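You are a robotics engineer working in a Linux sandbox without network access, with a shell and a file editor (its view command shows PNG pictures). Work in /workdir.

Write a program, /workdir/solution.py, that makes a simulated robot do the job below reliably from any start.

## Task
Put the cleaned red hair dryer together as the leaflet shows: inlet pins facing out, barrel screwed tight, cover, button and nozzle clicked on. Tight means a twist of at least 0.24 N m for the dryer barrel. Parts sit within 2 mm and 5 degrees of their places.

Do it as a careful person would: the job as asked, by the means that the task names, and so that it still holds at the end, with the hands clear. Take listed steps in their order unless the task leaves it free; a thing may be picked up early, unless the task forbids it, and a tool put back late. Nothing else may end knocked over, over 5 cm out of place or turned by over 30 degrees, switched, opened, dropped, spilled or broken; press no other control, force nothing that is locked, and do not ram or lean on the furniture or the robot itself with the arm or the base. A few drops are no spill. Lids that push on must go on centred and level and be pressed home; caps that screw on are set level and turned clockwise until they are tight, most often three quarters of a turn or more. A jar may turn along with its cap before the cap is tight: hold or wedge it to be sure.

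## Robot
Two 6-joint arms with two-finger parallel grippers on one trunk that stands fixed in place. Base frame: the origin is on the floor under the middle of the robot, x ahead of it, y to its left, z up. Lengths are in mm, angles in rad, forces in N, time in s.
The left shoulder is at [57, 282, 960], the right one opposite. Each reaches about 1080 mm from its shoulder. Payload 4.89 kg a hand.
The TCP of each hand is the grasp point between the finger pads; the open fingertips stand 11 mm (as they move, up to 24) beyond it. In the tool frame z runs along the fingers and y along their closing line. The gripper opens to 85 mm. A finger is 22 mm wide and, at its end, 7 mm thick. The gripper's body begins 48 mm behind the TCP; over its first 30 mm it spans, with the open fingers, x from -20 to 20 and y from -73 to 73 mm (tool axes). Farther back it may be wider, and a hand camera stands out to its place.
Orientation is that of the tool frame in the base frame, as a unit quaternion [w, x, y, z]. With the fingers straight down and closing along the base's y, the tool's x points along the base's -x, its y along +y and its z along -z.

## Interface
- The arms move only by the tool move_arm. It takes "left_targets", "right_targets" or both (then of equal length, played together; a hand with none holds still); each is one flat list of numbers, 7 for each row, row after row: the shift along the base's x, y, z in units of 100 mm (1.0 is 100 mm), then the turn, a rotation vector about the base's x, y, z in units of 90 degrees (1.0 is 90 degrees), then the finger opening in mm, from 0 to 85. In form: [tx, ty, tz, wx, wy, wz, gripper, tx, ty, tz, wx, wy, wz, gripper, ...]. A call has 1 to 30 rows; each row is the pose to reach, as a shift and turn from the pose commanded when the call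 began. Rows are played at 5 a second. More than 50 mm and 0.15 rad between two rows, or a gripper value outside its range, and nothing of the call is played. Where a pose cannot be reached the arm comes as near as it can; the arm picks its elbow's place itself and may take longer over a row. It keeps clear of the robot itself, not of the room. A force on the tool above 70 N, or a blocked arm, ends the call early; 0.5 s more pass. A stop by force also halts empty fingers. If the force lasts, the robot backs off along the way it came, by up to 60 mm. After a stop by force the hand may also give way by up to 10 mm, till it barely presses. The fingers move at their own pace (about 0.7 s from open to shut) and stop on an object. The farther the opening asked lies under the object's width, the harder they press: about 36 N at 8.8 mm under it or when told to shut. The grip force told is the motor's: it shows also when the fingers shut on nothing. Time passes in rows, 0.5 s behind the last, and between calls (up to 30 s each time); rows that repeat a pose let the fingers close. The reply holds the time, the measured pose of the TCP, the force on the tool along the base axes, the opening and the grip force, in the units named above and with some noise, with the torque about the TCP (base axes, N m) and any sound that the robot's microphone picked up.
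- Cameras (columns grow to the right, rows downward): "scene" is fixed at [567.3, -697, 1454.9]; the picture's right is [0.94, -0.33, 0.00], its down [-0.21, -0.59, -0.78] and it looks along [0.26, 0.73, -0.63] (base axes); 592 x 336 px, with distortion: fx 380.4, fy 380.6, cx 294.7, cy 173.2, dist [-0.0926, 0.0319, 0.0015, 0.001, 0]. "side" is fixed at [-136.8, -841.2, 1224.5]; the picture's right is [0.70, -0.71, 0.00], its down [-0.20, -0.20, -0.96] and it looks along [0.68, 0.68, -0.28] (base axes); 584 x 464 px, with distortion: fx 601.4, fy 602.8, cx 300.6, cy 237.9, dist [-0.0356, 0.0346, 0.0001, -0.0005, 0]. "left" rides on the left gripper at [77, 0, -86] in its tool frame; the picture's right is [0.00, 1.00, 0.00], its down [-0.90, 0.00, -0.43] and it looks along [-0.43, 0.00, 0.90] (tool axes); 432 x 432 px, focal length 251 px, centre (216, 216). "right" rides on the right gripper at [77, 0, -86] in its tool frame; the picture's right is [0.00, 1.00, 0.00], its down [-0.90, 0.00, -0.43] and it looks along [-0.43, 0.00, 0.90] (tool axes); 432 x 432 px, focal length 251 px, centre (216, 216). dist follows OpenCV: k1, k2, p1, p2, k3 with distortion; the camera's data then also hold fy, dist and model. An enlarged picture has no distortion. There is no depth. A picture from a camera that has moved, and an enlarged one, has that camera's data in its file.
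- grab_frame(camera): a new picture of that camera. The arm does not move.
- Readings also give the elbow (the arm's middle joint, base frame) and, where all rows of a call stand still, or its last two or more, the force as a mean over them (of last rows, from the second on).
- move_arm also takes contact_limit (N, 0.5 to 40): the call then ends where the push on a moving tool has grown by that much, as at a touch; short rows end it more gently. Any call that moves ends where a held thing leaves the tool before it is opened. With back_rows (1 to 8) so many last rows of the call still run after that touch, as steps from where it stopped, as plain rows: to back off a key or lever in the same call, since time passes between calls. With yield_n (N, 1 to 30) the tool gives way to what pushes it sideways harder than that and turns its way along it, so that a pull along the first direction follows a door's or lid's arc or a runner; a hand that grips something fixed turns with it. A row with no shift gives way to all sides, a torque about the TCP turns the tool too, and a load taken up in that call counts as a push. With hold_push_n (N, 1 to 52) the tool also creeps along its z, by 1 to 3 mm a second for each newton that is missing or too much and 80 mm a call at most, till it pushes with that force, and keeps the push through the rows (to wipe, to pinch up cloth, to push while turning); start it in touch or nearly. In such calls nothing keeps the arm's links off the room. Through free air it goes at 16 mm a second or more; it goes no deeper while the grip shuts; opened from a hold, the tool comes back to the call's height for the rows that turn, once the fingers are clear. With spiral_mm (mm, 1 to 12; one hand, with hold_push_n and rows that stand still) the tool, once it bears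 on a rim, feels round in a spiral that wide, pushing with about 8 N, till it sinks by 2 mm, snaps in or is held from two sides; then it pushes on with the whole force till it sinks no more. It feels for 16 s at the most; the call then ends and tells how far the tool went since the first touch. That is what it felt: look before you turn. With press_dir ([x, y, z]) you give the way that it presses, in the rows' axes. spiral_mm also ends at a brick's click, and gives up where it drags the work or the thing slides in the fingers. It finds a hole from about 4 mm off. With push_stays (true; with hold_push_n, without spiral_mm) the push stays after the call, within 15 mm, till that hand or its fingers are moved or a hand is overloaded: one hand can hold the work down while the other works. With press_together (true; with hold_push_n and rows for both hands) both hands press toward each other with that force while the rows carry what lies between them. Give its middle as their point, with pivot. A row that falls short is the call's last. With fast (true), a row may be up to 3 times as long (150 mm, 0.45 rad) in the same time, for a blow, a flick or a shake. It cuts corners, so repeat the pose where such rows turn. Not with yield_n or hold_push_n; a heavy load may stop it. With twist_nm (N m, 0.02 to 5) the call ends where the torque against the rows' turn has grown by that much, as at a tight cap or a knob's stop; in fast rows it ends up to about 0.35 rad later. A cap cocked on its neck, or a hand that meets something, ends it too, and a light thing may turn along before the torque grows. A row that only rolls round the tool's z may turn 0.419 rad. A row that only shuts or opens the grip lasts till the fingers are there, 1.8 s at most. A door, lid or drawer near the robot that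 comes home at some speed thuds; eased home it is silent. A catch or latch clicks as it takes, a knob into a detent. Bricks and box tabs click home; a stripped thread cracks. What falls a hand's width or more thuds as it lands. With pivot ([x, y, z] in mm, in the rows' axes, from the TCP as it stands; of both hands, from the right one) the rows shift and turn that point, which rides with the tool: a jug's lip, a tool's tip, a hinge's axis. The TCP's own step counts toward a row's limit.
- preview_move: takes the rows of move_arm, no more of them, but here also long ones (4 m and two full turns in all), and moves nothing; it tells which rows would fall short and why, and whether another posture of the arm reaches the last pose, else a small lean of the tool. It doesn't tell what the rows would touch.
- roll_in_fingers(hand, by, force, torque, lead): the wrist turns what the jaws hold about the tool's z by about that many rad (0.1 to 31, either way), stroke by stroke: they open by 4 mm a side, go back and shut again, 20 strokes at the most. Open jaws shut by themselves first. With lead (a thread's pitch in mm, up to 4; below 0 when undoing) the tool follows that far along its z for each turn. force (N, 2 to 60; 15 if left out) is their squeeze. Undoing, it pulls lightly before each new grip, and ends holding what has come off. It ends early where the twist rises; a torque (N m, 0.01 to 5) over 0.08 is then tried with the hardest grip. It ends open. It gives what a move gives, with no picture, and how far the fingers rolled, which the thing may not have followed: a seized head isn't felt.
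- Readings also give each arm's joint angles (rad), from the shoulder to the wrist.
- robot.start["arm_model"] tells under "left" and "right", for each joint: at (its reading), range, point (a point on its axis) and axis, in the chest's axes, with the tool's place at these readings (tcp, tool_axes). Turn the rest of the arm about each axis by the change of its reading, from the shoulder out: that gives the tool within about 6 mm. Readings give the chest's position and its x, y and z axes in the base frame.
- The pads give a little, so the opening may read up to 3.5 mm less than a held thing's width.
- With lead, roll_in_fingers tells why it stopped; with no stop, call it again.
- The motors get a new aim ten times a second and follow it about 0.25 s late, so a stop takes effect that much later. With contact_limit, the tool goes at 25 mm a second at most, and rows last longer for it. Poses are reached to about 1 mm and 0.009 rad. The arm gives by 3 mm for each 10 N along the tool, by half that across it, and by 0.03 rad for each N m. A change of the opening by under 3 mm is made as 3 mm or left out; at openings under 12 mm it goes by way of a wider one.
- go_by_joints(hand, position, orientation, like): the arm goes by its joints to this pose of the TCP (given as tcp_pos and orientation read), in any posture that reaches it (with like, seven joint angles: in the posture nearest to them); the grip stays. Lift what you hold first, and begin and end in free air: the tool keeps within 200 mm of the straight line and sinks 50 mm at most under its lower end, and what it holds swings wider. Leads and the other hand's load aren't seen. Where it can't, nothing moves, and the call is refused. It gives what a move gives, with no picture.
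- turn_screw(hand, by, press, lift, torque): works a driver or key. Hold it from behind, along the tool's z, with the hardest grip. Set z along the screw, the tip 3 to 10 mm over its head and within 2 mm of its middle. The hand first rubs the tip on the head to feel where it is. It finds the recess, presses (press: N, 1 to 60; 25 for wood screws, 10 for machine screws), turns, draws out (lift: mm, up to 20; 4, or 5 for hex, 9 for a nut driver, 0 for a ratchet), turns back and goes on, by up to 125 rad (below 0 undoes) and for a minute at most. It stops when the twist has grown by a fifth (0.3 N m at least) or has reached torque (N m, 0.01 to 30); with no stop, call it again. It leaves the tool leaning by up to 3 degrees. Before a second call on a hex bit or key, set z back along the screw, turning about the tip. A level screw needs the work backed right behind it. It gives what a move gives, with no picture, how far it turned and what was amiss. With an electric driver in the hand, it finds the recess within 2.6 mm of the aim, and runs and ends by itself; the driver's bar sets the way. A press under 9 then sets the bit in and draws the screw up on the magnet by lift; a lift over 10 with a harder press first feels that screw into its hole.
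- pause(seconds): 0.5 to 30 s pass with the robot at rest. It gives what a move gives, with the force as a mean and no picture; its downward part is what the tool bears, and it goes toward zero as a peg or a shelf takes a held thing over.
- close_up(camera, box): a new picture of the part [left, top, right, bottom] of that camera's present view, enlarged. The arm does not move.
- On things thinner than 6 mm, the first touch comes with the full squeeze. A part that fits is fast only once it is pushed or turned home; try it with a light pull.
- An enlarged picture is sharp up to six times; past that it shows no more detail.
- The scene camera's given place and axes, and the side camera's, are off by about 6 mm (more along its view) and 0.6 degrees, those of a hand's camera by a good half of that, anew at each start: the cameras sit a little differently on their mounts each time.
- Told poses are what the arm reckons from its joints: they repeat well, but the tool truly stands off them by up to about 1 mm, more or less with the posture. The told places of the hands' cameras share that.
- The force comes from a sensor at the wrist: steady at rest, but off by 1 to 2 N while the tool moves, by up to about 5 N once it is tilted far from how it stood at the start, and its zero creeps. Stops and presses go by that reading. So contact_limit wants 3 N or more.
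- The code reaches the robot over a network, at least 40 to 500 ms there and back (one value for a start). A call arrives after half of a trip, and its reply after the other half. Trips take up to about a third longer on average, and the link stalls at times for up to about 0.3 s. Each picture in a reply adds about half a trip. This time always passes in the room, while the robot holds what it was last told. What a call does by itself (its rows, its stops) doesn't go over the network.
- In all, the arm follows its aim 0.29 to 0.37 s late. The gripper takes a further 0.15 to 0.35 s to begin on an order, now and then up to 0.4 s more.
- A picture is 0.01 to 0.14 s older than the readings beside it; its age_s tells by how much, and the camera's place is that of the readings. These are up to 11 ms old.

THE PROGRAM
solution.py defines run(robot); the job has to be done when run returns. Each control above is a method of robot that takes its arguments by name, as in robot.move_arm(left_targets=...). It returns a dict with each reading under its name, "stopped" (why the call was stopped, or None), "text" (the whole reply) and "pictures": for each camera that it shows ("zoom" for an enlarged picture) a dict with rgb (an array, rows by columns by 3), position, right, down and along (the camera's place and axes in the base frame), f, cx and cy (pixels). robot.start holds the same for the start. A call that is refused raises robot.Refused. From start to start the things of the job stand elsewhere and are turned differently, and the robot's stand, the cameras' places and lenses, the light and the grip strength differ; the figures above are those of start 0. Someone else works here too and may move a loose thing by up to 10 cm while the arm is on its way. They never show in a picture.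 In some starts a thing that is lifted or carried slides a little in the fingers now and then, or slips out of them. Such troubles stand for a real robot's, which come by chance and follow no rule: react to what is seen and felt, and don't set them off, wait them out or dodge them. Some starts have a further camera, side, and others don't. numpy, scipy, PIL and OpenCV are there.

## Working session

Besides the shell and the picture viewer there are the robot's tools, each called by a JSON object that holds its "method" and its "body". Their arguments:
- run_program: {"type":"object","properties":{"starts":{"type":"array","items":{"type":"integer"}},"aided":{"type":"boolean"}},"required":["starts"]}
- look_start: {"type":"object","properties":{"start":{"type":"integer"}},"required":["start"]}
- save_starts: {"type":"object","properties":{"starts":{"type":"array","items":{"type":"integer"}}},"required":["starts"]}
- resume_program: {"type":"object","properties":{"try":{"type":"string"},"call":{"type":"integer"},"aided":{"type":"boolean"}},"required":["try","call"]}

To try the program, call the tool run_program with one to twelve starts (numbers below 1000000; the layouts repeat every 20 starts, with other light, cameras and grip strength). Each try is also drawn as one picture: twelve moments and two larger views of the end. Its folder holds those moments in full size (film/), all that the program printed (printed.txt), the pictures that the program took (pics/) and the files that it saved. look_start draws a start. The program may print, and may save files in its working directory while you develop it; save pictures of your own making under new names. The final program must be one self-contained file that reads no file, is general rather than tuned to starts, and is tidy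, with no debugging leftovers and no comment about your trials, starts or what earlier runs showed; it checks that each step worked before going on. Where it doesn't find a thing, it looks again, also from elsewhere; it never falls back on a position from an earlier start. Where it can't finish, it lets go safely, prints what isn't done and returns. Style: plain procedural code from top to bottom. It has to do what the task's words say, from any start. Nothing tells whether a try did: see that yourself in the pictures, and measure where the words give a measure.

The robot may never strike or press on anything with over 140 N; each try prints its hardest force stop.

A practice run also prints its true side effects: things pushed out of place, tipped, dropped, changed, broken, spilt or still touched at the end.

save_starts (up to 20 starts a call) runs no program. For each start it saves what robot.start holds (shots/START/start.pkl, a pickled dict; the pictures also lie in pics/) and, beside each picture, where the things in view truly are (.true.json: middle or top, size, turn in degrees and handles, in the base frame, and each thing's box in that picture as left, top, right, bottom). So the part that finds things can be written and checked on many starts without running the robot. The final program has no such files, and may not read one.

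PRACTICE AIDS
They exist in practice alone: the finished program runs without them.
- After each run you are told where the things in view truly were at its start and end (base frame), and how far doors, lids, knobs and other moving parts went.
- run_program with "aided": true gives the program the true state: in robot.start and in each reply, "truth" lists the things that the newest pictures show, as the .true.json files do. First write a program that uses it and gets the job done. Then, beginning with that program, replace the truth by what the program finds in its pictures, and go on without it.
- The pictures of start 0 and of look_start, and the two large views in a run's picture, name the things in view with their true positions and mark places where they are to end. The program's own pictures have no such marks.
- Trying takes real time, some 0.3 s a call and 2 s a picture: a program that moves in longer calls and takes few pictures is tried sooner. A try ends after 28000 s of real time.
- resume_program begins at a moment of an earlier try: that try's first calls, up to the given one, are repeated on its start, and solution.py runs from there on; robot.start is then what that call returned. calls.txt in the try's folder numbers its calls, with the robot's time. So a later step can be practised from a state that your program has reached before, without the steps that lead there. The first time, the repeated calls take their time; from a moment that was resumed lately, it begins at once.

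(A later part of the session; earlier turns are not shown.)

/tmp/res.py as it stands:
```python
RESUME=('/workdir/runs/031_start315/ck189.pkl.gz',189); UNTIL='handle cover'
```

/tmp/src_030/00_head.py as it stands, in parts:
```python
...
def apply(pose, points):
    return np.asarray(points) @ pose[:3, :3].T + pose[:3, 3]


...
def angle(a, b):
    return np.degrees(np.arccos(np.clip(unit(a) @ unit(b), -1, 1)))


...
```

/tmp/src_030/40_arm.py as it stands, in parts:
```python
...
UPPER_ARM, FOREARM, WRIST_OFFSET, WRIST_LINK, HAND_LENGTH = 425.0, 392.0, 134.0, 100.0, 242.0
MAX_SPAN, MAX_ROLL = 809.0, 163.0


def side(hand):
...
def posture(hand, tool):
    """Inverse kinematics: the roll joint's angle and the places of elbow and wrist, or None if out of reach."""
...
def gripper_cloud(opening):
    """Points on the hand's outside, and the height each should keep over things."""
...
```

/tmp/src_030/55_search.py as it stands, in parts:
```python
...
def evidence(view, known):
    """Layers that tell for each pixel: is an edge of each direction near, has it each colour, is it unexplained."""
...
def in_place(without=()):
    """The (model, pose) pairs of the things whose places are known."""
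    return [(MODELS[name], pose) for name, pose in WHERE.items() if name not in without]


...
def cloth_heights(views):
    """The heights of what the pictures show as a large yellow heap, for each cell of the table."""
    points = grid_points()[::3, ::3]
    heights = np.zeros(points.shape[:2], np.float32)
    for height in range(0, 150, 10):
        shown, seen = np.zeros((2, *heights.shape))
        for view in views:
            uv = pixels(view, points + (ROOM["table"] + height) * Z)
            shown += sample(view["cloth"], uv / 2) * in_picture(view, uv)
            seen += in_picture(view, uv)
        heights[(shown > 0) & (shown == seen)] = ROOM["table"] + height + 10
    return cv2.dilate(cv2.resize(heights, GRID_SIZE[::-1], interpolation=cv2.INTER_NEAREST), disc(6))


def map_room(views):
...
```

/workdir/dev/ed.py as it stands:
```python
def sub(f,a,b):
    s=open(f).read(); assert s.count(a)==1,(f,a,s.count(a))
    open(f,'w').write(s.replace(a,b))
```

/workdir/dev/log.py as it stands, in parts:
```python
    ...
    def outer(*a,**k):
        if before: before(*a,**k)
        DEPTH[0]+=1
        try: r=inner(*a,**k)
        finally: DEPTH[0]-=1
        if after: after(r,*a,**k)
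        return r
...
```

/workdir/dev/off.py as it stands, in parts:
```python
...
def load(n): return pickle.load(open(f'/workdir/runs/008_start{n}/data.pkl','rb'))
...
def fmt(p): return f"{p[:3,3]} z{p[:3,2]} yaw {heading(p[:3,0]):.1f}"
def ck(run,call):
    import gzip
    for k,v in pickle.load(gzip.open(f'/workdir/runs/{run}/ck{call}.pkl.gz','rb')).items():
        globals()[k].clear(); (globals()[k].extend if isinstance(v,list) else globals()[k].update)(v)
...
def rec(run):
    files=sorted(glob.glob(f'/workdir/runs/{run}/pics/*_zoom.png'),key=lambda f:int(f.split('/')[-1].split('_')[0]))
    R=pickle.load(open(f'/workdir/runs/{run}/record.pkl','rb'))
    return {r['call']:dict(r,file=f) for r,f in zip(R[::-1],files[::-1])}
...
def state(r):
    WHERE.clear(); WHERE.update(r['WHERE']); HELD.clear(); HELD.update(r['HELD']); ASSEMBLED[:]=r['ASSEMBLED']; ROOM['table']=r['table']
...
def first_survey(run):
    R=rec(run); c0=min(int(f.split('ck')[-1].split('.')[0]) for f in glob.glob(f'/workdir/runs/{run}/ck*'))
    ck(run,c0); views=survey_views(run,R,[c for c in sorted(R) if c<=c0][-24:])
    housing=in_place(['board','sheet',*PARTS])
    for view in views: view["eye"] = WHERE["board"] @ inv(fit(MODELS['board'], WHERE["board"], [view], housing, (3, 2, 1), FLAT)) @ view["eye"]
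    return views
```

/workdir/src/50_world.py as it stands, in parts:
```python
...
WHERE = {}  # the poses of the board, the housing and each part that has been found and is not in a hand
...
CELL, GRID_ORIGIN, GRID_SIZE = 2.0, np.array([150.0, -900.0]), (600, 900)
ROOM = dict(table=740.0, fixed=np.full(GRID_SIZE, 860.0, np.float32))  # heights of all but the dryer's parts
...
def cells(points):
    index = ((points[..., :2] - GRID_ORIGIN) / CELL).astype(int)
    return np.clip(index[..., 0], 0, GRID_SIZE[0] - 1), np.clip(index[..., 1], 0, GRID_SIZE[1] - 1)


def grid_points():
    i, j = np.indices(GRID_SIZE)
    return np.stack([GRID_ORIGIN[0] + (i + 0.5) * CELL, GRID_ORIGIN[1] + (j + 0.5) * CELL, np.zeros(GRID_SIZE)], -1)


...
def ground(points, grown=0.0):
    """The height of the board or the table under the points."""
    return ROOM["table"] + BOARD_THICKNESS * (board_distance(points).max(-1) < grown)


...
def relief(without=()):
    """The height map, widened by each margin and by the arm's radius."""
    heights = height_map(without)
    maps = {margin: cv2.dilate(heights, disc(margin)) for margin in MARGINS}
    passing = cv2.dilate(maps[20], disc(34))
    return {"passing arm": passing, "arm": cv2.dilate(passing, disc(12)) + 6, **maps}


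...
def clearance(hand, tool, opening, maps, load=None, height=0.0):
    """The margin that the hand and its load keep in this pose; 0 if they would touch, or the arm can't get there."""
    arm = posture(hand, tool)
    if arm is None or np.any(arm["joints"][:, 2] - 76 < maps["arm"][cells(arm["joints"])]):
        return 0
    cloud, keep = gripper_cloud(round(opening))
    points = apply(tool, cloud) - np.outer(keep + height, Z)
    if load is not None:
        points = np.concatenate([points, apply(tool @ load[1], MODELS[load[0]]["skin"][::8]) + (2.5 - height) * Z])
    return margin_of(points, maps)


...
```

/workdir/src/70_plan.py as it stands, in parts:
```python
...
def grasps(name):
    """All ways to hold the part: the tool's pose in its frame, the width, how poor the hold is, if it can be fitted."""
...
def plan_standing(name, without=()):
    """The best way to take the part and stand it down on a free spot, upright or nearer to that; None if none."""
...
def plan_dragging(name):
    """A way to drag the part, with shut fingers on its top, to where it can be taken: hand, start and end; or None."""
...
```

```bash
cd /workdir && cat src/75_look.py src/90_main.py
```

```text
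# ---------------------------------------------------------------- finding the housing and the parts

SEARCH_ORDER = ("dryer barrel", "handle cover", "lint filter", "fan switch", "heat switch", "dryer nozzle", "dryer motor",
                "heater coil", "heat sleeve", "hair guard", "front grille", "fan wheel", "cord inlet", "cool button")
MEASURED = set()  # the things whose poses come from close pictures
REFUTED = {name: [] for name in PARTS}  # places where a part seemed to be from afar, but not from close by
FALLEN = {}  # for a part that has slipped out of the fingers and has not been measured since: where that happened


def close_view(name, rays, facing=None):
    """A picture of a thing from another side than the rays so far; its ray is added to them."""
    points = skin_of(name)
    hands = HANDS if middle_of(name)[1] > 0 else HANDS[::-1]
    for hand in hands:
        found = viewpoint(hand, points, rays, [name], facing)
        if found:
            travel(hand, found[0], 85)
            rays.append(found[1])
            return picture_of(hand, points, 22)
    raise Trouble(f"no camera gets a view of the {name}")


def move_assembly(change):
    for name in ASSEMBLED:
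        WHERE[name] = change @ WHERE[name]


def measure_housing():
    """Measures the housing from two sides; gives whether it is about where it was noted."""
    rays = []
    views = [close_view("housing", rays) for _ in range(2)]
    others = screens_of("housing", WHERE["housing"])
    pose = levelled(fit(MODELS["housing"], WHERE["housing"], views, others, stiff=LEVEL))
    if agreement(MODELS["housing"], pose, views, others) < 0.35:
        return False
    move_assembly(pose @ inv(WHERE["housing"]))
    return True


def find_housing():
    """Searches for the housing from above, unless it still stands where it was noted, and measures it."""
    if "housing" in WHERE and measure_housing():
        return
    for hand, y in (("left", 100), ("left", 250), ("right", -50), ("right", -200)):
        score, pose = search("housing", [overview(hand, over_table(y))])[0]
        if score > 0.2:
            move_assembly(levelled(pose) @ inv(WHERE.setdefault("housing", levelled(pose))))
            if measure_housing():
                return
    raise Trouble("the housing is not seen")


def survey(attempt):
    """Pictures of the whole work area from above; each attempt takes them from other places."""
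    aside = shift(*((0, 0), (-60, -60), (35, -30))[attempt % 3])
    rows = [("left", y) for y in (-20, 140, 300)] + [("right", y) for y in (-180, -340, -500)]
    return [overview(hand, aside @ over_table(WHERE["housing"][1, 3] + y)) for hand, y in rows]


def find_parts(views, first=None):
    """Checks the loose parts' noted places in the pictures, and searches for all parts that are not there."""
    for name in loose_parts():
        for view in views:
            evidence(view, in_place([name]))
        pose = fit(MODELS[name], WHERE[name], views, screens_of(name, WHERE[name]), (1.2, 0.8), (3,) * 6)
        if rated(name, pose, views) < 0.3 and not in_seat(name):
            forget(name)
    for name in sorted(SEARCH_ORDER, key=lambda part: part != first):
        if name not in WHERE:
            score, pose = search(name, views, avoid=REFUTED[name])[0]
            if score < (0.42 if name in FALLEN else 0.22):
                rival, perch = search(name, views, FALLEN.get(name), 150, REFUTED[name], 20, perched=True)[0]
                if rival - 0.08 > score:
                    score, pose = rival - 0.08, perch
            if score > 0.22:
                WHERE[name] = pose


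def forget(name):
    WHERE.pop(name, None)
    MEASURED.discard(name)


def best_pose(name, views):
    """The pose near the noted one that goes best with close pictures, and how well it does."""
    model, others = MODELS[name], screens_of(name, WHERE[name])
    found = [pose for _, pose in search(name, views, middle_of(name), 55, tries=6)[:3]]

    def best_fit(starts, widths):
        poses = [fit(model, start, views, others, widths) for start in starts if start is not None]
        return max(poses, key=lambda pose: rated(name, pose, views, widths[-1]))

    pose = best_fit([WHERE[name], *found], (3, 1.6, 0.8, 0.5))
    for _ in range(3):
        before, pose = pose, best_fit([pose @ alike for alike in PARTS[name]["alike"]], (1.0, 0.6, 0.4))
        if np.abs(apply(pose, model["corners"]) - apply(before, model["corners"])).max() < 1:
            break
    if angle(pose[:3, 2], Z) < 10:
        level = fit(model, about(middle_of(name, pose), align(pose[:3, 2], Z)) @ pose, views, others, (1, 0.6, 0.4), LEVEL)
        if agreement(model, level, views, others) > 0.95 * agreement(model, pose, views, others):
            pose = levelled(level)
    return pose, agreement(model, pose, views, others)


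def sign_normal(name, pose):
    return pose[:3, :3] @ PARTS[name]["sign"][0]["normals"][0, 0]


def sign_strength(name, pose, views):
    """The contrast across the rim of the part's sign where this pose has it; None if no picture looks at that face."""
    sign, normal, heights = PARTS[name]["sign"][0], sign_normal(name, pose), height_map([name])
    points, across = apply(pose, sign["points"]), np.cross(sign["tangents"] @ pose[:3, :3].T, normal)
    contrasts = []
    for view in views:
        ray = view["eye"][:3, 3] - points[0]
        if unit(ray) @ normal > 0.4 and in_sight(view["eye"][:3, 3], points, heights) > 0.9 and not screened(view, points).any():
            grey = np.log(cv2.GaussianBlur(view["rgb"].mean(2, np.float32), (0, 0), 0.25 * view["f"] / np.linalg.norm(ray)) + 8)
            profile = sample(grey, pixels(view, np.array([points + d * across for d in (-1.8, -0.6, 0.6, 1.8)])))
            contrasts.append(float(np.mean(np.abs(np.dot((0.5, -1.5, 1.5, -0.5), profile)))))  # a step, not a slope
    return max(contrasts, default=None)


def right_way_round(name, pose, views):
    """The pose that has the part's sign on the right face; and, if that is still open, the side to look from next."""
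    poses = [pose @ way for way in PARTS[name]["sign"][1]]
    shown = [sign_strength(name, way, views) for way in poses]
    strongest, likeliest = max(((s or 0.0, way) for s, way in zip(shown, poses)), key=lambda option: option[0])
    unseen = sorted((way for s, way in zip(shown, poses) if s is None), key=lambda way: -sign_normal(name, way)[2])
    if strongest > PARTS[name]["sign"][2] or not unseen:
        return likeliest, None
    facing = sign_normal(name, unseen[0])
    return unseen[0], (facing if facing[2] > -0.6 else None)


def inspect(name):
    """Measures a loose part from two sides or more. Gives the pictures, and whether it is known which way round it is."""
    rays, facing = [], None
    views = [close_view(name, rays)]
    while len(views) < 5:
        views.append(close_view(name, rays, facing))
        pose, sure = best_pose(name, views)
        others = [(MODELS[other], WHERE[other]) for other in loose_parts() if other in MEASURED - {name}]
        if sure < (0.25 if len(views) == 2 else 0.38) or plausibility(name, pose, others, np.inf) < 0.6:
            if name not in MEASURED:
                REFUTED[name] = REFUTED[name][-1:] + [middle_of(name)]
            forget(name)
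            raise Trouble(f"the {name} is not where it was")
        if PARTS[name]["sign"]:
            pose, facing = right_way_round(name, pose, views)
        if name == "cord inlet" and pose[2, 2] < -0.1:  # its top and its bottom are the same
            pose = pose @ about(13 * Z, turn(X, 180))
        WHERE[name] = pose
        if facing is None and (sure > 0.48 or len(views) > 2):
            break
    MEASURED.add(name)
    REFUTED[name] = []
    FALLEN.pop(name, None)
    return views, facing is None


# ---------------------------------------------------------------- the job

def get_bearings(attempt):
    """Calibrates the hands' cameras, and finds the housing, the parts and what stands round them."""
    for name in loose_parts():
        forget(name)
    for hand in HANDS:
        travel(hand, shift(-40 * (attempt % 3)) @ over_table(250 * side(hand)), 85)
        calibrate(hand)
    find_housing()
    ROOM["table"] = WHERE["housing"][2, 3] - BOARD_THICKNESS
    views = survey(attempt)
    map_room(views)
    find_parts(views)
    MEASURED.add("housing")


def look_round(name, attempt, troubled):
    """Surveys the table anew after a trouble, and from place after place while a part is missing."""
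    if "housing" not in MEASURED:
        get_bearings(attempt)
    elif troubled:
        find_parts(survey(attempt))
    if any(other not in WHERE for other in PARTS):
        find_parts(survey(attempt + 1))
    if name not in WHERE or len(REFUTED[name]) > 1:  # it may have been taken for another part
        for other in set(loose_parts()) - MEASURED:
            forget(other)
        find_parts(survey(attempt + 2), name)


def neighbours_of(name, gap):
    points = skin_of(name)[::20, :2]
    return [other for other in loose_parts() if other != name
            and np.linalg.norm(points[:, None] - skin_of(other)[::20, :2], axis=2).min() < gap]


def advance(name):
    """Makes the next move toward fitting the part."""
    if name not in WHERE:
        raise Trouble(f"the {name} is not to be seen")
    for other in neighbours_of(name, 30):
        if other not in MEASURED:
            inspect(other)
    views, way_known = inspect(name)
    if way_known and in_seat(name):
        if finish(reach_over(name), name):
            return
        if PARTS[name]["joint"] == "click":  # a pull at it could lift the whole dryer
            raise Trouble(f"the {name} does not click home")
    plan = plan_next(name, way_known)
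    if plan and plan["name"] != name:
        views, _ = inspect(plan["name"])
        plan = plan_standing(plan["name"])
    if plan is None:
        return drag(name)
    take(plan, views)
    if plan["rest"] is None:
        fit_in(plan["hand"])
    else:
        stand_down(plan["hand"], plan["rest"])


def assemble(name):
    """Works on the part till it is in, looking round anew after each trouble; gives whether it is in."""
    troubled = False
    for attempt in range(12):
        try:
            for hand in HANDS if troubled else ():
                empty_hand(hand)
            look_round(name, attempt, troubled)
            troubled = False
            advance(name)
        except Trouble as trouble:
            print(trouble)
            troubled = True
        if name in ASSEMBLED:
            return True
    return False


def run(robot):
    LINK.update(robot=robot, reading=dict(robot.start))
    for hand in HANDS:
        AIM[hand], OPENING[hand] = tool_pose(hand), 85.0
        play(hand, line(AIM[hand], parked(hand), 25))
    for name in PARTS:
        if not assemble(name):
            break
    for hand in HANDS:
        try:
            empty_hand(hand)
            travel(hand, parked(hand), 85)
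        except Trouble as trouble:
            print(trouble)
    left_over = [name for name in PARTS if name not in ASSEMBLED]
    print("Not done: " + ", ".join(left_over) if left_over else "The hair dryer is put together.")
```

```bash
cd /workdir && cat src/80_handle.py; cat dev/off.py dev/log.py dev/mk.sh
```

```text
# ---------------------------------------------------------------- handling parts

SQUEEZE = 9.0  # how far under a part's width the fingers are told to close
TIGHT, PITCH = 0.35, 4.0  # the twist for the barrel in N m, and its thread's lead


def gripping(hand):
    return reading(hand, "width") > OPENING[hand] + 3


def check_grip(hand):
    if hand in HELD and not gripping(hand):
        raise Trouble(f"the {HELD[hand][0]} has slipped out of the fingers")


def feel_way(hand, goal, step=3.0, limit=4.0):
    """Goes toward the goal till the hand meets something; gives how far short of the goal it stopped."""
    way = unit(goal[:3, 3] - AIM[hand][:3, 3])
    play(hand, line(AIM[hand], goal, step), contact_limit=limit)
    check_grip(hand)
    return float((goal[:3, 3] - tool_pose(hand)[:3, 3]) @ way)


def move_straight(hand, goal, step=8.0):
    follow(hand, line(AIM[hand], goal, step))


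def withdraw(hand, distance=45.0):
    """Draws the hand back along its fingers."""
    play(hand, line(AIM[hand], tool_pose(hand) @ shift(z=-distance), 8))


def take(plan, views):
    """Goes over the part, looks once more, grips it and lifts it."""
    name, hand, grasp = plan["name"], plan["hand"], plan["grasp"]
    model, others = MODELS[name], screens_of(name, WHERE[name])
    FAILED.append(WHERE[name] @ plan["approach"])
    travel(hand, WHERE[name] @ plan["approach"] @ shift(z=-40), plan["opening"])
    view = picture_of(hand, skin_of(name))
    pose = fit(model, WHERE[name], views + [view] * 3, others, (1.2, 0.7, 0.4), (0.02,) * 3 + (100, 100, 0.5))
    if agreement(model, pose, [view], others, 0.7) < 0.2:
        raise Trouble(f"the {name} is no longer under the fingers")
    WHERE[name] = pose
    move_straight(hand, pose @ plan["approach"] @ shift(z=-36))
    if feel_way(hand, pose @ plan["approach"], 4) > 3:
        raise Trouble(f"the fingers met something on their way to the {name}")
    set_fingers(hand, grasp["width"] - SQUEEZE)
    if abs(reading(hand, "width") - grasp["width"] + 0.5) > 3.5:
        set_fingers(hand, plan["opening"])
        raise Trouble(f"the fingers did not close on the {name}")
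    held = inv(tool_pose(hand)) @ pose @ plan["approach"] @ inv(grasp["pose"])
    HELD[hand] = name, shift(y=(inv(grasp["pose"]) - held)[1, 3]) @ held
    forget(name)
    FAILED.pop()
    LINK["heard"].clear()
    move_straight(hand, raised(hand, AIM[hand], AIM[hand][2, 3] + 22), 6)


def measure_held(hand):
    """Measures how the part sits in the fingers, where it may have swung or slid."""
    check_grip(hand)
    name, pose = HELD[hand]
    model, tool = MODELS[name], tool_pose(hand)
    view = seen_in(tool, picture_of(hand, skin_of(name, tool @ pose), 12))
    best, sure = pose, 0.25
    for k, (slide, swing) in enumerate([(0, 0), *product((0, 3, 8), (0, 8, -8, 16, -16, 26, -26))]):
        start = shift(z=slide) @ about((tip_length(OPENING[hand]) - 8) * Z, turn(Y, swing)) @ pose
        found = fit(model, start, [view], widths=(3, 2) * (k > 0) + (1.1, 0.6, 0.4, 0.3), stiff=(0.3, 0.3, 0.3, 3, 1.5, 1))
        score = agreement(model, found, [view]) * (0.93 if k else 1)
        sure, best = max((sure, best), (score, found), key=lambda option: option[0])
        if sure > 0.62:
            break
    HELD[hand] = name, best


def measure_base(hand):
    """Measures, past the held part, just where the part that is to take it stands."""
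    name, held = HELD[hand]
    base = PARTS[name]["base"]
    others = screens_of(base, WHERE[base]) + [(MODELS[name], tool_pose(hand) @ held)]
    view = picture_of(hand, skin_of(base))
    pose = levelled(fit(MODELS[base], WHERE[base], [view], others, (1.5, 0.8, 0.4), (0.5, 0.5, 30, 1e6, 1e6, 1)))
    if agreement(MODELS[base], pose, [view], others) < 0.2:
        return False
    if base == "housing":
        move_assembly(pose @ inv(WHERE[base]))
    else:
        WHERE[base] = pose
    return True


def let_go(hand, extra=10.0):
    name, pose = HELD.pop(hand)
    WHERE[name] = tool_pose(hand) @ pose
    set_fingers(hand, float(reading(hand, "width")) + extra)


def stand_down(hand, rest):
    """Sets what the hand holds down on a free spot, turned as rest says."""
    measure_held(hand)
    (name, held), width = HELD[hand], float(reading(hand, "width"))
    pose = choose_spot(hand, name, held, width, rest, free_spots(hand, []), relief(), -0.7)
    if pose is None:
        raise Trouble(f"there is no free spot for the {name}")
    travel(hand, shift(z=14) @ pose @ inv(held))
    measure_held(hand)
    if feel_way(hand, shift(z=-3) @ pose @ inv(HELD[hand][1]), 2) > 10:
        raise Trouble(f"something is in the way of the {name}")
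    let_go(hand, 14)
    withdraw(hand)


def press(hand, force, rows=10, **options):
    play(hand, [AIM[hand]] * rows, hold_push_n=force, press_dir=[0, 0, -1], **options)


def drag(name):
    """Slides a part that the fingers can't get round to a better place, by pressing lightly on its top."""
    plan = plan_dragging(name)
    if plan is None:
        raise Trouble(f"the fingers have no way to take the {name}")
    hand, start, end = plan
    FAILED.append(end)
    travel(hand, shift(z=30) @ start, 0)
    if feel_way(hand, shift(z=-7) @ start) < 1:
        raise Trouble(f"the {name} is no longer under the fingers")
    way = shift(*end[:3, 3] - start[:3, 3])
    play(hand, line(AIM[hand], way @ AIM[hand], 4), hold_push_n=7, press_dir=[0, 0, -1])
    move_straight(hand, shift(z=30) @ tool_pose(hand))
    WHERE[name] = way @ WHERE[name]
    MEASURED.discard(name)


def lower_in(hand, seat):
    """Lowers the held part into its seat by feel; gives whether it got as deep as the fingers can take it."""
    name = HELD[hand][0]
    joint, snug, drop = (PARTS[name][key] for key in ("joint", "snug", "drop"))
    guided = snug + 1.5 if joint == "screw" else guided_height(name)

    def height():
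        return (tool_pose(hand) @ HELD[hand][1])[2, 3] - seat[2, 3]

    def lowered_to(level):
        return shift(z=level - height()) @ tool_pose(hand)

    feel_way(hand, shift(z=drop - 3) @ seat @ inv(HELD[hand][1]))
    if height() > snug + 1.5:
        measure_held(hand)
    if height() > snug + 1.5:
        feel_way(hand, lowered_to(drop - 3), 3, 12)
    if height() > guided:
        press(hand, 15, 3, spiral_mm=2.5)
        check_grip(hand)
    if height() > guided:
        return False
    if joint == "push" and height() > drop + 1:
        feel_way(hand, lowered_to(drop), 2, 30)
    if joint == "click":
        feel_way(hand, lowered_to(-13), 2, 40)
    play(hand, [shift(z=0.3) @ tool_pose(hand)] * 2)
    return True


def touch_top(hand, name, force=0.0):
    """Touches the top of a part in its seat, first pressing on it with the force; gives how far it stands too high."""
    point, opening = PARTS[name]["top"]
    down = about(AIM[hand][:3, 3], align(AIM[hand][:3, 2], -Z)) @ AIM[hand]
    home = placed(down, apply(seat_poses(name)[0], point) + tip_length(opening) * Z)
    over = shift(z=max(0.0, skin_of(name)[:, 2].max() - apply(seat_poses(name)[0], point)[2]) + 6) @ home
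    move_straight(hand, shift(z=max(0.0, over[2, 3] - tool_pose(hand)[2, 3])) @ tool_pose(hand))
    follow(hand, line(AIM[hand], over, 8) + [over] * 3, opening)
    if feel_way(hand, shift(z=-5) @ home, 2) > 1 and force:
        press(hand, force)
        move_straight(hand, shift(z=4) @ tool_pose(hand), 4)
        feel_way(hand, shift(z=-5) @ home, 2)
    excess = tool_pose(hand)[2, 3] - home[2, 3]
    WHERE[name] = placed(levelled(WHERE[name]), seat_poses(name)[0][:3, 3] + excess * Z)
    if 0 < opening < 15:  # so that the fingers don't take along what stands between them
        set_fingers(hand, 18)
    move_straight(hand, over)
    return excess


def turn_barrel(hand, name, sense):
    """Turns the barrel stroke by stroke, on (1) or off (-1); gives whether the twist has risen to tight."""
    place = PARTS[name]["pinches"][0]
    down = about(AIM[hand][:3, 3], align(AIM[hand][:3, 2], -Z)) @ AIM[hand]
    tool = placed(down, (*seat_poses(name)[0][:2, 3], WHERE[name][2, 3] + place["anchor"][2] + 12))
    set_fingers(hand, place["width"] + 12)
    move_straight(hand, tool)
    for _ in range(3):
        reply = act("roll_in_fingers", hand=hand, by=8 * sense, force=30, torque=TIGHT + (sense < 0), lead=PITCH * sense)
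        if reply["stopped"]:
            break
    AIM[hand] = tool_pose(hand)
    set_fingers(hand, place["width"] + 12)
    move_straight(hand, tool)
    return "torque asked" in str(reply["stopped"])


def has_clicked():
    return any("snap" in sound or "click" in sound for sound in LINK["heard"])


def make_fast(hand, name):
    """Finishes the joint of a part that was just let go in its seat; gives whether it now sits right."""
    joint = PARTS[name]["joint"]
    if joint == "screw":
        if turn_barrel(hand, name, 1) and abs(touch_top(hand, name)) < 1.8:
            return True
        turn_barrel(hand, name, -1)
        return False
    for force in dict(loose=(0, 15), push=(25, 45), click=(0, 45, 52))[joint]:
        excess = touch_top(hand, name, force)
        if not -3 < excess < guided_height(name) + 1:
            return False
        if excess < 1.4 and (joint != "click" or has_clicked()):
            return True
    return excess < (3 if joint == "click" and has_clicked() else 1.8)


def pins_face_out(name):
    pose = WHERE[name]
    view = close_view(name, [], sign_normal(name, pose))
    pose = fit(MODELS[name], pose, [view], screens_of(name, pose), (1.2, 0.7, 0.4), (0.5, 0.5, 30, 1e6, 1e6, 3))
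    contrast = sign_strength(name, pose, [view]) or 0.0
    return contrast > PARTS[name]["sign"][2] and angle(sign_normal(name, pose), WHERE["housing"][:3, 0]) < 10


def finish(hand, name):
    """Makes fast a part that stands in its seat under the hand, and checks it; gives whether it is in."""
    if not make_fast(hand, name) or (name == "cord inlet" and not pins_face_out(name)):
        return False
    WHERE[name] = placed(WHERE[name], seat_poses(name)[0][:3, 3])
    ASSEMBLED.append(name)
    return True


def reach_over(name):
    """Brings an empty hand over a part that stands in its seat; gives that hand."""
    grasp = next(g for g in grasps(name) if g["fitting"])
    for hand in HANDS:
        choice = choose_seat(hand, name, inv(grasp["pose"]), grasp["width"], 30, relief([name, *ASSEMBLED]))
        if choice:
            height = max(30, rise_over_seat(name)) + 15
            travel(hand, shift(z=height) @ seat_poses(name)[choice[1]] @ grasp["pose"], grasp["width"] + 10)
            return hand
    raise Trouble(f"no hand gets over the {name}")


def hover_pose(hand, over, aside):
    """A pose near the given one from which the camera sees the seat past the held part, with a clear way back."""
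    maps, width = relief(), float(reading(hand, "width"))
    for back, up in product((aside, 15, 0), (0, 15, 30)):
        above = shift(z=up) @ over
        way = line(above, above @ shift(x=-back), 10)
        if all(clearance(hand, pose, width, maps, HELD[hand], 6) >= 4 for pose in way):
            return way[-1]
    raise Trouble(f"the {hand} hand has no room over the seat of the {HELD[hand][0]}")


def fit_in(hand):
    """Carries the held part over its seat, measures both, lowers it in, makes it fast and checks it."""
    name, width = HELD[hand][0], float(reading(hand, "width"))
    rise = rise_over_seat(name)
    choice = choose_seat(hand, name, HELD[hand][1], width, rise, relief(ASSEMBLED))
    if choice is None:
        raise Trouble(f"the {hand} arm does not get the {name} to its seat")

    def goal(height):
        return shift(z=height) @ seat_poses(name)[choice[1]] @ inv(HELD[hand][1])

    for attempt in range(3):
        travel(hand, hover_pose(hand, goal(rise + 20), 40 - 10 * attempt))
        measure_held(hand)
        if angle(goal(0)[:3, 2], -Z) > 14 or not posture(hand, goal(rise + 4)):
            raise Trouble(f"the {name} has swung in the fingers")
        if not measure_base(hand):
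            if attempt < 2:
                continue
            MEASURED.discard("housing")
            raise Trouble(f"the seat of the {name} is not where it was")
        over = goal(max(rise + 12, AIM[hand][2, 3] - goal(0)[2, 3]))
        follow(hand, line(AIM[hand], over, 15) + line(over, goal(rise + 4), 6))
        if lower_in(hand, seat_poses(name)[choice[1]]):
            break
        move_straight(hand, shift(z=goal(rise + 15)[2, 3] - AIM[hand][2, 3]) @ AIM[hand])
    else:
        raise Trouble(f"the {name} does not go into its seat")
    let_go(hand, 8)
    if not finish(hand, name):
        raise Trouble(f"the {name} does not sit right")


def empty_hand(hand):
    """Sets down whatever the hand still holds, as gently as it can be done, and lifts the hand into free air."""
    if hand in HELD and gripping(hand):
        play(hand, line(AIM[hand], raised(hand, AIM[hand], AIM[hand][2, 3] + 30), 8))
        as_held = align((tool_pose(hand) @ HELD[hand][1])[2, :3], Z)
        for rest in (np.eye(4), as_held):
            try:
                return stand_down(hand, rest)
            except Trouble as trouble:
                print(trouble)
        if gripping(hand):
            play(hand, line(AIM[hand], placed(AIM[hand], (*AIM[hand][:2, 3], ROOM["table"])), 10), contact_limit=5)
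            let_go(hand)
    if hand in HELD:
        name, held = HELD.pop(hand)
        FALLEN[name] = middle_of(name, tool_pose(hand) @ held)
    if AIM[hand][2, 3] < ROOM["table"] + 200:
        withdraw(hand, 35)
        play(hand, line(AIM[hand], raised(hand, AIM[hand], ROOM["table"] + 200), 15))
# offline helpers
import pickle,glob,time,sys
import os
for f in sorted(glob.glob(os.environ.get('SRC','/workdir/src')+'/*.py')): exec(open(f).read())
np.set_printoptions(precision=2,suppress=True,linewidth=170)
EYES=pickle.load(open('/workdir/dev/eyes.pkl','rb'))
def cook(r,n=None):
    if 'eye' in r:
        v=make_view(dict(rgb=r['rgb'],f=r['f'],cx=r['centre'][0],cy=r['centre'][1]),r['eye']); v['screens']=[(gripper_shape(round(r['width'])),r['tool'])]
    else:
        v=make_view(dict(rgb=r['rgb'],f=r['f'],cx=r['centre'][0],cy=r['centre'][1]),r['tool']@EYES[n,r['hand']][0]); v['screens']=[(gripper_shape(round(r['width'])),r['tool'])]
    v['tool'],v['width']=r['tool'],r['width']; v['tint']=r.get('tint',TINT[r['hand']] if 'TINT' in globals() else 0)
    return v
def load(n): return pickle.load(open(f'/workdir/runs/008_start{n}/data.pkl','rb'))
STARTS=[3,5,6,7,11,12,14,15,18,19]
def draw(items,view,gamma=.75,occl=False):
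    im=np.clip(255*(view['rgb']/255)**gamma,0,255).astype(np.uint8).copy()
    for model,pose in items:
        i=outline(model,pose,view['eye'][:3,3]); P=apply(pose,model['points'][i])
        if occl: P=P[~screened(view,P,[it for it in items if it[0] is not model])]
        for u,v in pixels(view,P): cv2.circle(im,(int(u*4-2),int(v*4-2)),4,(0,255,255),-1,cv2.LINE_AA,2)
    return im
def show(rows,scale=.7,name='m'):
    h=max(i.shape[0] for r in rows for i in r); w=max(i.shape[1] for r in rows for i in r); n=max(len(r) for r in rows)
    pad=lambda i: np.pad(i,((0,h-i.shape[0]),(0,w-i.shape[1]),(0,0)))
    im=np.vstack([np.hstack([pad(i) for i in r]+[np.zeros((h,w,3),np.uint8)]*(n-len(r))) for r in rows]); cv2.imwrite(f'/workdir/pics/{name}.png',cv2.resize(im[...,::-1],None,fx=scale,fy=scale,interpolation=cv2.INTER_AREA))
def fmt(p): return f"{p[:3,3]} z{p[:3,2]} yaw {heading(p[:3,0]):.1f}"
def ck(run,call):
    import gzip
    for k,v in pickle.load(gzip.open(f'/workdir/runs/{run}/ck{call}.pkl.gz','rb')).items():
        globals()[k].clear(); (globals()[k].extend if isinstance(v,list) else globals()[k].update)(v)
def why(hand,start,goal,opening,maps,load=None):
    high=over_loose_parts(maps); lowest=min(start[2,3],goal[2,3])
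    for height in [lowest] + [h for h in ROOM["table"] + np.arange(90, 400, 20) if h > lowest]:
        up, over = raised(hand, start, height), raised(hand, goal, height)
        def code(p,m,h):
            a=posture(hand,p)
            if a is None: return 'X'
            if np.any(a["joints"][:, 2] - 62 < m["arm"][cells(a["joints"])]): return 'A'
            return str(min(9,clearance(hand,p,opening,m,load,h)))
        print(round(height),''.join(code(p,maps,0) for p in sweep(hand,start,up,12)),'|',''.join(code(p,high,16) for p in [up]+sweep(hand,up,over)),'|',''.join(code(p,maps,0) for p in sweep(hand,over,goal,12)))
def rec(run):
    files=sorted(glob.glob(f'/workdir/runs/{run}/pics/*_zoom.png'),key=lambda f:int(f.split('/')[-1].split('_')[0]))
    R=pickle.load(open(f'/workdir/runs/{run}/record.pkl','rb'))
    return {r['call']:dict(r,file=f) for r,f in zip(R[::-1],files[::-1])}
def view_of(run,r): return cook(dict(r,rgb=cv2.imread(r['file'])[...,::-1].copy()))
def state(r):
    WHERE.clear(); WHERE.update(r['WHERE']); HELD.clear(); HELD.update(r['HELD']); ASSEMBLED[:]=r['ASSEMBLED']; ROOM['table']=r['table']
def survey_views(run,R,calls):
    out=[]
    for k in range(0,24,4):
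        q=[view_of(run,R[c]) for c in calls[k:k+4]]; first=q[0]
        rgb=np.vstack([np.hstack([v['rgb'] for v in row]) for row in (q[:2],q[2:])])
        view=make_view(dict(rgb=rgb,f=first['f'],cx=first['centre'][0],cy=first['centre'][1]),first['eye'])
        seam=slice(len(rgb)//2-3,len(rgb)//2+3); view['gx'][:,seam]=view['gy'][seam]=0
        if 'TINT' in globals(): view['tint']=TINT[R[calls[k]]['hand']]=np.median(hues_and_lightness(rgb)[0],(0,1))
        out.append(dict(view,screens=first['screens']))
    return out
def first_survey(run):
    R=rec(run); c0=min(int(f.split('ck')[-1].split('.')[0]) for f in glob.glob(f'/workdir/runs/{run}/ck*'))
    ck(run,c0); views=survey_views(run,R,[c for c in sorted(R) if c<=c0][-24:])
    housing=in_place(['board','sheet',*PARTS])
    for view in views: view["eye"] = WHERE["board"] @ inv(fit(MODELS['board'], WHERE["board"], [view], housing, (3, 2, 1), FLAT)) @ view["eye"]
    return views

# ---- dev logging
import pickle, sys, time, traceback
np.set_printoptions(precision=2,suppress=True,linewidth=170)
CALLS=[0]; VIEWS=[]; DEPTH=[0]
def fmt(p): return f"{p[:3,3].round(1)} z{p[:3,2]} y{heading(p[:3,0]):.1f}"
def say(*a): print(f"{CALLS[0]:3d} {float(LINK['reading'].get('t',0)):5.0f}"+' '*DEPTH[0],*a)
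_act=act
def act(control,**a):
    r=_act(control,**a); CALLS[0]+=1
    if r.get('stopped') and 'force on the tool changed' not in r['stopped'] or r.get('heard'): say('  !',control,(r.get('stopped') or '')[:110],'heard',r.get('heard'))
    if control=='roll_in_fingers': say('  roll',r.get('fingers rolled'),r.get('strokes'))
    if 'spiral_mm' in a: say('  spiral',' | '.join(r['text'].split('chest axes')[1].split('\n')[1:])[:200])
    return r
_photograph=photograph
def photograph(hand,box):
    v=_photograph(hand,box); v['tool'],v['width'],v['hand'],v['call']=tool_pose(hand),float(reading(hand,'width')),hand,CALLS[0]
    VIEWS.append(v); del VIEWS[:-6]
    RECORD.append(dict({k:v[k] for k in ('eye','f','centre','tool','width','hand','call','tint')},WHERE=dict(WHERE),HELD=dict(HELD),ASSEMBLED=list(ASSEMBLED),table=ROOM['table']))
    return v
RECORD=[]
def snap(tag,items,view):
    im=np.clip(255*(view['rgb']/255)**0.75,0,255).astype(np.uint8).copy()
    for model,pose in items:
        i=outline(model,pose,view['eye'][:3,3]); P=apply(pose,model['points'][i]); P=P[~screened(view,P)]
        for u,v in pixels(view,P): cv2.circle(im,(int(u*4-2),int(v*4-2)),4,(0,255,255),-1,cv2.LINE_AA,2)
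    cv2.imwrite(f'o{view["call"]:03d}_{tag.replace(" ","_")}.jpg',im[...,::-1])
STATE=('FALLEN','TINT','WHERE','HELD','AIM','OPENING','EYE','ROOM','ASSEMBLED','MEASURED','REFUTED','FAILED')
def checkpoint():
    import gzip; pickle.dump({k:globals()[k] for k in STATE},gzip.open(f'ck{CALLS[0]}.pkl.gz','wb',1))
def restore(robot,path,call):
    import gzip; LINK.update(robot=robot,reading=dict(robot.start)); CALLS[0]=call
    for k,v in pickle.load(gzip.open(path,'rb')).items():
        globals()[k].clear(); (globals()[k].extend if isinstance(v,list) else globals()[k].update)(v)
    MEASURED.add('housing')
def hook(fn,before=None,after=None):
    inner=globals()[fn]
    def outer(*a,**k):
        if before: before(*a,**k)
        DEPTH[0]+=1
        try: r=inner(*a,**k)
        finally: DEPTH[0]-=1
        if after: after(r,*a,**k)
        return r
    globals()[fn]=outer
LAST={}
def _adv(name): say('==',name); checkpoint()
hook('advance',_adv)
hook('find_housing',after=lambda r: say('housing',fmt(WHERE['housing'])))
hook('calibrate',after=lambda r,h: say('calibrated',h,(inv(CAMERA)@EYE[h])[:3,3]))
hook('search',after=lambda r,name,views,around=None,*a,**k: (around is None or k.get('perched')) and say('search',name,None if r[0][1] is None else fmt(r[0][1]),round(r[0][0],2),'perched'*k.get('perched',0)))
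def _best(r,name,views):
    say('pose',name,fmt(r[0]),round(r[1],2))
    for v in views[-2:]: snap('look '+name,[(MODELS[name],r[0])],v)
hook('best_pose',after=_best)
hook('sign_strength',after=lambda r,name,pose,views: r is not None and say('sign',sign_normal(name,pose),round(r,3)))
def _take(plan,views):
    g=plan['grasp']; t=WHERE[plan['name']]@plan['approach']
    say('take',plan['name'],plan['hand'],'w',g['width'],'open',plan['opening'],'tool',fmt(t),'rest',None if plan['rest'] is None else round(angle(plan['rest'][:3,2],Z)),'cost',round(plan['cost'],1))
hook('take',_take)
hook('agreement',after=lambda r,model,pose,views,*a,**k: LAST.update(agree=r,model=model,pose=pose) or (sys._getframe(2).f_code.co_name in ('take','measure_base','measure_housing') and (say(sys._getframe(2).f_code.co_name,'sees',fmt(pose),round(r,2)),snap('pre',[(model,pose)],views[0]))))
def _held(r,hand):
    n,p=HELD[hand]; v=VIEWS[-1]; d=p[:3,3]-LAST['held'][:3,3]
    say('held',fmt(p),'moved',d.round(1),round(angle(p[:3,2],LAST['held'][:3,2]),1),'sure',round(_agree(MODELS[n],v['tool']@p,[v]),2),'w',reading(hand,'width')); snap('held '+n,[(MODELS[n],v['tool']@p)],v)
_agree=agreement
hook('measure_held',lambda hand: LAST.update(held=HELD[hand][1]),_held)
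def _feel(r,hand,goal,step=3.,limit=4.):
    at=(inv(WHERE['housing'])@tool_pose(hand)@HELD[hand][1])[:3,3] if hand in HELD else ''
    say('feel',limit,'short',round(r,1),at,'F',reading(hand,'ft_force'))
hook('feel_way',after=_feel)
hook('touch_top',after=lambda r,hand,name,force=0: say('touch',force,'excess',round(r,2)))
hook('plan_dragging',after=lambda r,name: say('drag',name,r and (r[0],fmt(r[1]),(r[2]-r[1])[:3,3])))
hook('stand_down',lambda hand,rest: say('stand down'))
hook('survey',lambda attempt: say('survey',attempt))
hook('empty_hand',lambda hand: (hand in HELD or AIM[hand][2,3]<940) and say('empty',hand,hand in HELD,reading(hand,'width')))
_run=run
def run(robot):
    sys.stdout=open('log.txt','w',1)
    try:
        if 'RESUME' in globals():
            restore(robot,*RESUME)
            for name in PARTS:
                if name not in ASSEMBLED and not assemble(name): break
                if name==globals().get('UNTIL'): break
            for hand in HANDS: empty_hand(hand); travel(hand,parked(hand),85)
        else: _run(robot)
    except Exception: traceback.print_exc(file=sys.stdout)
    finally:
        say('END',time.process_time()); pickle.dump(RECORD,open('record.pkl','wb')); sys.stdout.close(); sys.stdout=sys.__stdout__
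        print(''.join(l[:110].rstrip()+'\n' for l in open('log.txt') if not l[:3].strip().isdigit())[-1200:])
#!/bin/bash
cd /workdir; cat "$@" > solution.py; python3 -m py_compile solution.py
```

```bash
cd /workdir && cp -r src /tmp/src_033 && cat > /tmp/e.py <<'EOF'
exec(open('dev/ed.py').read())
sub('src/55_search.py','''        heights[(shown > 0) & (shown == seen)] = ROOM["table"] + height + 10
''','''        heights[(shown > 0) & (shown == seen)] = ROOM["table"] + height + 10
    from_rim = cv2.distanceTransform((heights > 0).astype(np.uint8), cv2.DIST_L2, 3) * 3 * CELL
    heights = np.minimum(heights, ROOM["table"] + 15 + 1.7 * from_rim)  # a heap has sloping sides
''')
sub('src/50_world.py','''arm["joints"][:, 2] - 76 <''','''arm["joints"][:, 2] - ARM_RADII <''')
sub('src/40_arm.py','''MAX_SPAN, MAX_ROLL = 809.0, 163.0
''','''MAX_SPAN, MAX_ROLL = 809.0, 163.0
ARM_RADII = np.array([70, 70, 62, 50, 50, 76])  # at the points that posture gives, from the wrist to the elbow
''')
EOF
python3 /tmp/e.py; cat > /tmp/t24.py <<'EOF'
exec(open('dev/off.py').read())
run='033_start303'
views=first_survey(run)
for v in views: evidence(v,in_place(['sheet']))
old=ROOM['fixed'].copy()
points=grid_points()
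fixed=np.maximum(ground(points).astype(np.float32),cloth_heights(views))
fixed[old>1900]=2000; fixed[old<700]=old[old<700]
R=rec(run); ck(run,552); n='dryer nozzle'
state(R[601]); ROOM['fixed']=fixed
print(fixed.dtype,fmt(WHERE[n]), fmt(WHERE['sheet']))
maps=relief([n]); seen=set()
for g in grasps(n):
    tool=WHERE[n]@g['pose']
    if tool[2,2]>-0.3 or abs(tool[2,1])>0.5: continue
    arm=posture('right',tool)
    if arm:
        cloud,keep=gripper_cloud(round(g['width'])); P=apply(tool,cloud)-np.outer(keep,Z); d=P[:,2]-maps[2][cells(P)]; k=d.argmin()
        print(g['width'],fmt(tool),'arm',(arm['joints'][:,2]-ARM_RADII-maps['arm'][cells(arm['joints'])]).round(),'hand',d[k].round())
p=plan_standing(n); print(p and (p['hand'],p['cost']))
print(plan_dragging(n))
EOF
python3 /tmp/t24.py
```

```text
float64 [1093.54 -230.88  776.69] z[-0.83 -0.27 -0.49] yaw -71.8 [1010.56   91.71  744.94] z[0.03 0.02 1.  ] yaw 7.4
56.4 [1074.76 -237.09  779.05] z[ 0.6   0.21 -0.77] yaw -162.4 arm [138.  77. -16.  52. 191. 259.] hand 17.0
56.4 [1072.36 -237.93  782.14] z[ 0.6   0.21 -0.77] yaw -162.4 arm [141.  80. -13.  56. 196. 266.] hand 20.0
56.4 [1073.34 -237.54  777.59] z[ 0.72  0.25 -0.65] yaw -162.7 arm [107.  33. -69.  24. 177. 262.] hand -7.0
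56.4 [1070.46 -238.52  780.19] z[ 0.72  0.25 -0.65] yaw -162.7 arm [110.  36. -66.  28. 182. 268.] hand -4.0
56.4 [1072.18 -237.9   775.9 ] z[ 0.82  0.28 -0.51] yaw -163.1 arm [  71.  -14. -125.  -15.  148.  242.] hand -31.0
56.4 [1068.92 -239.    777.93] z[ 0.82  0.28 -0.51] yaw -163.1 arm [  73.  -12. -133.  -11.  153.  249.] hand -29.0
56.4 [1071.32 -238.15  774.02] z[ 0.89  0.3  -0.35] yaw -163.8 arm [  31.  -62. -183.  -61.  107.  204.] hand -53.0
56.4 [1067.76 -239.34  775.42] z[ 0.89  0.3  -0.35] yaw -163.8 arm [  33.  -60. -182.  -57.  112.  211.] hand -52.0
66 [1043.77 -246.9   751.33] z[ 0.46  0.16 -0.87] yaw -162.2 arm [134.  87.  -5.  67. 207. 278.] hand -9.0
66 [1041.   -247.89  756.55] z[ 0.46  0.16 -0.87] yaw -162.2 arm [139.  92.   0.  73. 214. 286.] hand -4.0
66 [1043.28 -247.06  750.97] z[ 0.6   0.21 -0.77] yaw -162.4 arm [110.  49. -53.  52. 202. 291.] hand -10.0
66 [1039.68 -248.31  755.61] z[ 0.6   0.21 -0.77] yaw -162.4 arm [115.  53. -49.  57. 209. 299.] hand -6.0
66 [1042.86 -247.19  750.53] z[ 0.72  0.25 -0.65] yaw -162.7 arm [  80.    6. -107.   20.  182.  283.] hand -34.0
66 [1038.54 -248.66  754.44] z[ 0.72  0.25 -0.65] yaw -162.7 arm [  84.   10. -103.   29.  188.  291.] hand -30.0
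66 [1042.51 -247.3   750.03] z[ 0.82  0.28 -0.51] yaw -163.1 arm [  45.  -39. -153.  -15.  150.  259.] hand -57.0
66 [1037.62 -248.95  753.08] z[ 0.82  0.28 -0.51] yaw -163.1 arm [  48.  -36. -150.   -7.  156.  267.] hand -54.0
66 [1042.25 -247.38  749.46] z[ 0.89  0.3  -0.35] yaw -163.8 arm [   7.  -86. -208.  -64.  109.  221.] hand -78.0
66 [1036.92 -249.16  751.57] z[ 0.89  0.3  -0.35] yaw -163.8 arm [   9.  -84. -198.  -51.  115.  229.] hand -76.0
('right', np.float64(11.994549054160432))
None
```

```bash
cd /workdir && cat > /tmp/e.py <<'EOF'
exec(open('dev/ed.py').read())
sub('src/55_search.py','''    heights = np.minimum(heights, ROOM["table"] + 15 + 1.7 * from_rim)  # a heap has sloping sides
''','''    np.minimum(heights, ROOM["table"] + 15 + 1.7 * from_rim, out=heights)  # a heap has sloping sides
''')
EOF
python3 /tmp/e.py; cat > /tmp/t25.py <<'EOF'
exec(open('dev/off.py').read())
import gzip
run='033_start303'
views=first_survey(run)
for v in views: evidence(v,in_place(['sheet']))
old=ROOM['fixed'].copy()
points=grid_points()
fixed=np.maximum(ground(points).astype(np.float32),cloth_heights(views))
fixed[old>1900]=2000; fixed[old<700]=old[old<700]
print(fixed.dtype)
S=pickle.load(gzip.open(f'runs/{run}/ck552.pkl.gz','rb')); S['ROOM']['fixed']=fixed
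pickle.dump(S,gzip.open('/tmp/ck552b.pkl.gz','wb'))
R=rec(run); ck(run,552); n='dryer nozzle'
state(R[601]); ROOM['fixed']=fixed
p=plan_standing(n); t=WHERE[n]@p['approach']; print(p['hand'],p['cost'],p['grasp']['width'],fmt(t),angle(p['rest'][:3,2],Z),posture('right',t))
EOF
python3 /tmp/t25.py; grep -n -A40 "^552" runs/033_start303/log.txt | cut -c1-200 | head -60; cp /tmp/ck552b.pkl.gz runs/033_start303/ck552b.pkl.gz;  echo "RESUME=('/workdir/runs/033_start303/ck552b.pkl.gz',552)" > /tmp/res.py; dev/mk.sh src/*.py dev/log.py /tmp/res.py
```

```text
float32
right 11.994549054160432 56.4 [1074.41 -235.89  779.01] z[ 0.63  0.11 -0.77] yaw -162.4 20.000000000294875 {'roll': np.float64(12.340389899911974), 'span': np.float64(791.0248056767165), 'joints': array([[ 922.08, -261.94,  965.25],
       [ 844.84, -264.09,  901.77],
       [ 848.57, -398.04,  901.77],
       [ 737.64, -401.13,  940.68],
       [ 608.21, -404.74,  986.07],
       [ 478.79, -408.34, 1031.45]])}
222:552  1238 search dryer nozzle [1083.9 -229.9  780.2] z[-0.82 -0.31 -0.49] y-68.6 0.58 
223:552  1238 == dryer nozzle
224-556  1257  pose dryer nozzle [1088.  -229.6  778.2] z[-0.8  -0.29 -0.52] y-69.6 0.69
225-556  1257  drag dryer nozzle ('right', '[1061.3 -234.8  823.2] z[ 0.5   0.   -0.87] y180.0', array([-30.,   0.,   0.]))
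226-558  1266  feel 4.0 short 5.4  F [0.3 0.  0.9]
227-560  1271 == dryer nozzle
228-565  1279  pose dryer nozzle [1093.5 -230.9  776.7] z[-0.83 -0.27 -0.49] y-71.8 0.62
229-565  1279  drag dryer nozzle None
230-the fingers have no way to take the dryer nozzle
231-565  1279 empty right False 85.2
232-567  1285 survey 3
233-599  1318 == dryer nozzle
234-603  1330  pose dryer nozzle [1093.6 -230.5  776.7] z[-0.83 -0.27 -0.48] y-71.6 0.72
235-603  1330  drag dryer nozzle None
236-the fingers have no way to take the dryer nozzle
237-603  1330 empty right False 85.2
238-605  1336 survey 4
239-637  1368 == dryer nozzle
240-641  1381  pose dryer nozzle [1093.2 -230.8  777.8] z[-0.82 -0.26 -0.51] y-72.0 0.75
241-641  1381  drag dryer nozzle None
242-the fingers have no way to take the dryer nozzle
243-641  1381 empty right False 85.2
244-643  1386 survey 5
245-675  1421 == dryer nozzle
246-679  1432  pose dryer nozzle [1093.3 -230.6  777.3] z[-0.83 -0.26 -0.5 ] y-72.7 0.72
247-679  1432  drag dryer nozzle None
248-the fingers have no way to take the dryer nozzle
249-679  1432 empty right False 85.2
250-681  1438 survey 6
251-713  1472 == dryer nozzle
252-717  1486  pose dryer nozzle [1093.1 -231.   777.6] z[-0.82 -0.26 -0.51] y-72.4 0.75
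253-717  1486  drag dryer nozzle None
254-the fingers have no way to take the dryer nozzle
255-717  1486 empty right False 85.2
256-719  1492 survey 7
257-751  1524 == dryer nozzle
258-755  1538  pose dryer nozzle [1093.5 -230.6  777.7] z[-0.82 -0.26 -0.51] y-72.2 0.67
259-755  1538  drag dryer nozzle None
260-the fingers have no way to take the dryer nozzle
261-755  1538 empty right False 85.2
262-757  1544 survey 8
263-789  1579 == dryer nozzle
```

{"method": "resume_program", "body": {"try": "runs/033_start303", "call": 552}}

```text
start 303: the program ran to its end; ended at 1361 s after 48 calls; force stops 0; side effects: none; picture: runs/034_start303/film.png
truly, at the start (base frame, mm): lint filter middle [749.0, 198.0, 759.0], turned -93.0 degrees; hair guard middle [786.0, 370.0, 757.0], turned 105.0 degrees; fan wheel middle [881.0, 365.0, 762.0], turned 5.0 degrees; dryer motor middle [883.0, 227.0, 770.0], turned 89.0 degrees; heater coil middle [843.0, 152.0, 785.0], turned 71.0 degrees; heat sleeve middle [902.0, 96.0, 787.0], turned -90.0 degrees; front grille middle [905.0, -112.0, 762.0], turned -90.0 degrees; heat switch middle [888.0, -174.0, 770.0], turned 160.0 degrees; fan switch middle [812.0, -204.0, 770.0], turned -76.0 degrees; cord inlet middle [811.0, -351.0, 753.0], turned -76.0 degrees; dryer barrel middle [913.0, -20.0, 803.0], turned -90.0 degrees; dryer nozzle middle [1035.0, -282.0, 762.0], turned -78.0 degrees; handle cover middle [681.0, -241.0, 749.0], turned -112.0 degrees; cool button middle [868.0, -278.0, 758.0], turned 138.0 degrees; dryer housing middle [790.0, 11.0, 781.0], turned -90.0 degrees; dryer board middle [845.0, 25.0, 759.0], turned -90.0 degrees
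truly, at the end (base frame, mm): lint filter middle [790.0, 75.0, 763.0], turned -91.0 degrees; hair guard middle [790.0, 75.0, 776.0], turned 94.0 degrees; fan wheel middle [790.0, 75.0, 792.0], turned 1.0 degrees; dryer motor middle [789.0, 75.0, 822.0], turned 91.0 degrees; heater coil middle [789.0, 75.0, 845.0], turned 75.0 degrees; heat sleeve middle [789.0, 75.0, 847.0], turned -89.0 degrees; front grille middle [790.0, 75.0, 906.0], turned -90.0 degrees; heat switch middle [790.0, -5.0, 782.0], turned -90.0 degrees; fan switch middle [791.0, -37.0, 782.0], turned 90.0 degrees; cord inlet middle [790.0, -72.0, 777.0], turned -90.0 degrees; dryer barrel middle [790.0, 75.0, 851.0], turned 111.0 degrees; dryer nozzle middle [790.0, 75.0, 923.0], turned -90.0 degrees; handle cover middle [790.0, -27.0, 792.0], turned -90.0 degrees; cool button middle [790.0, 18.0, 800.0], turned 141.0 degrees
```

```bash
cd /workdir; dev/mk.sh src/*.py dev/log.py; df -h /workdir | tail -1
```

```text
/dev/vda        252G  7.2G   75G   9% /
```

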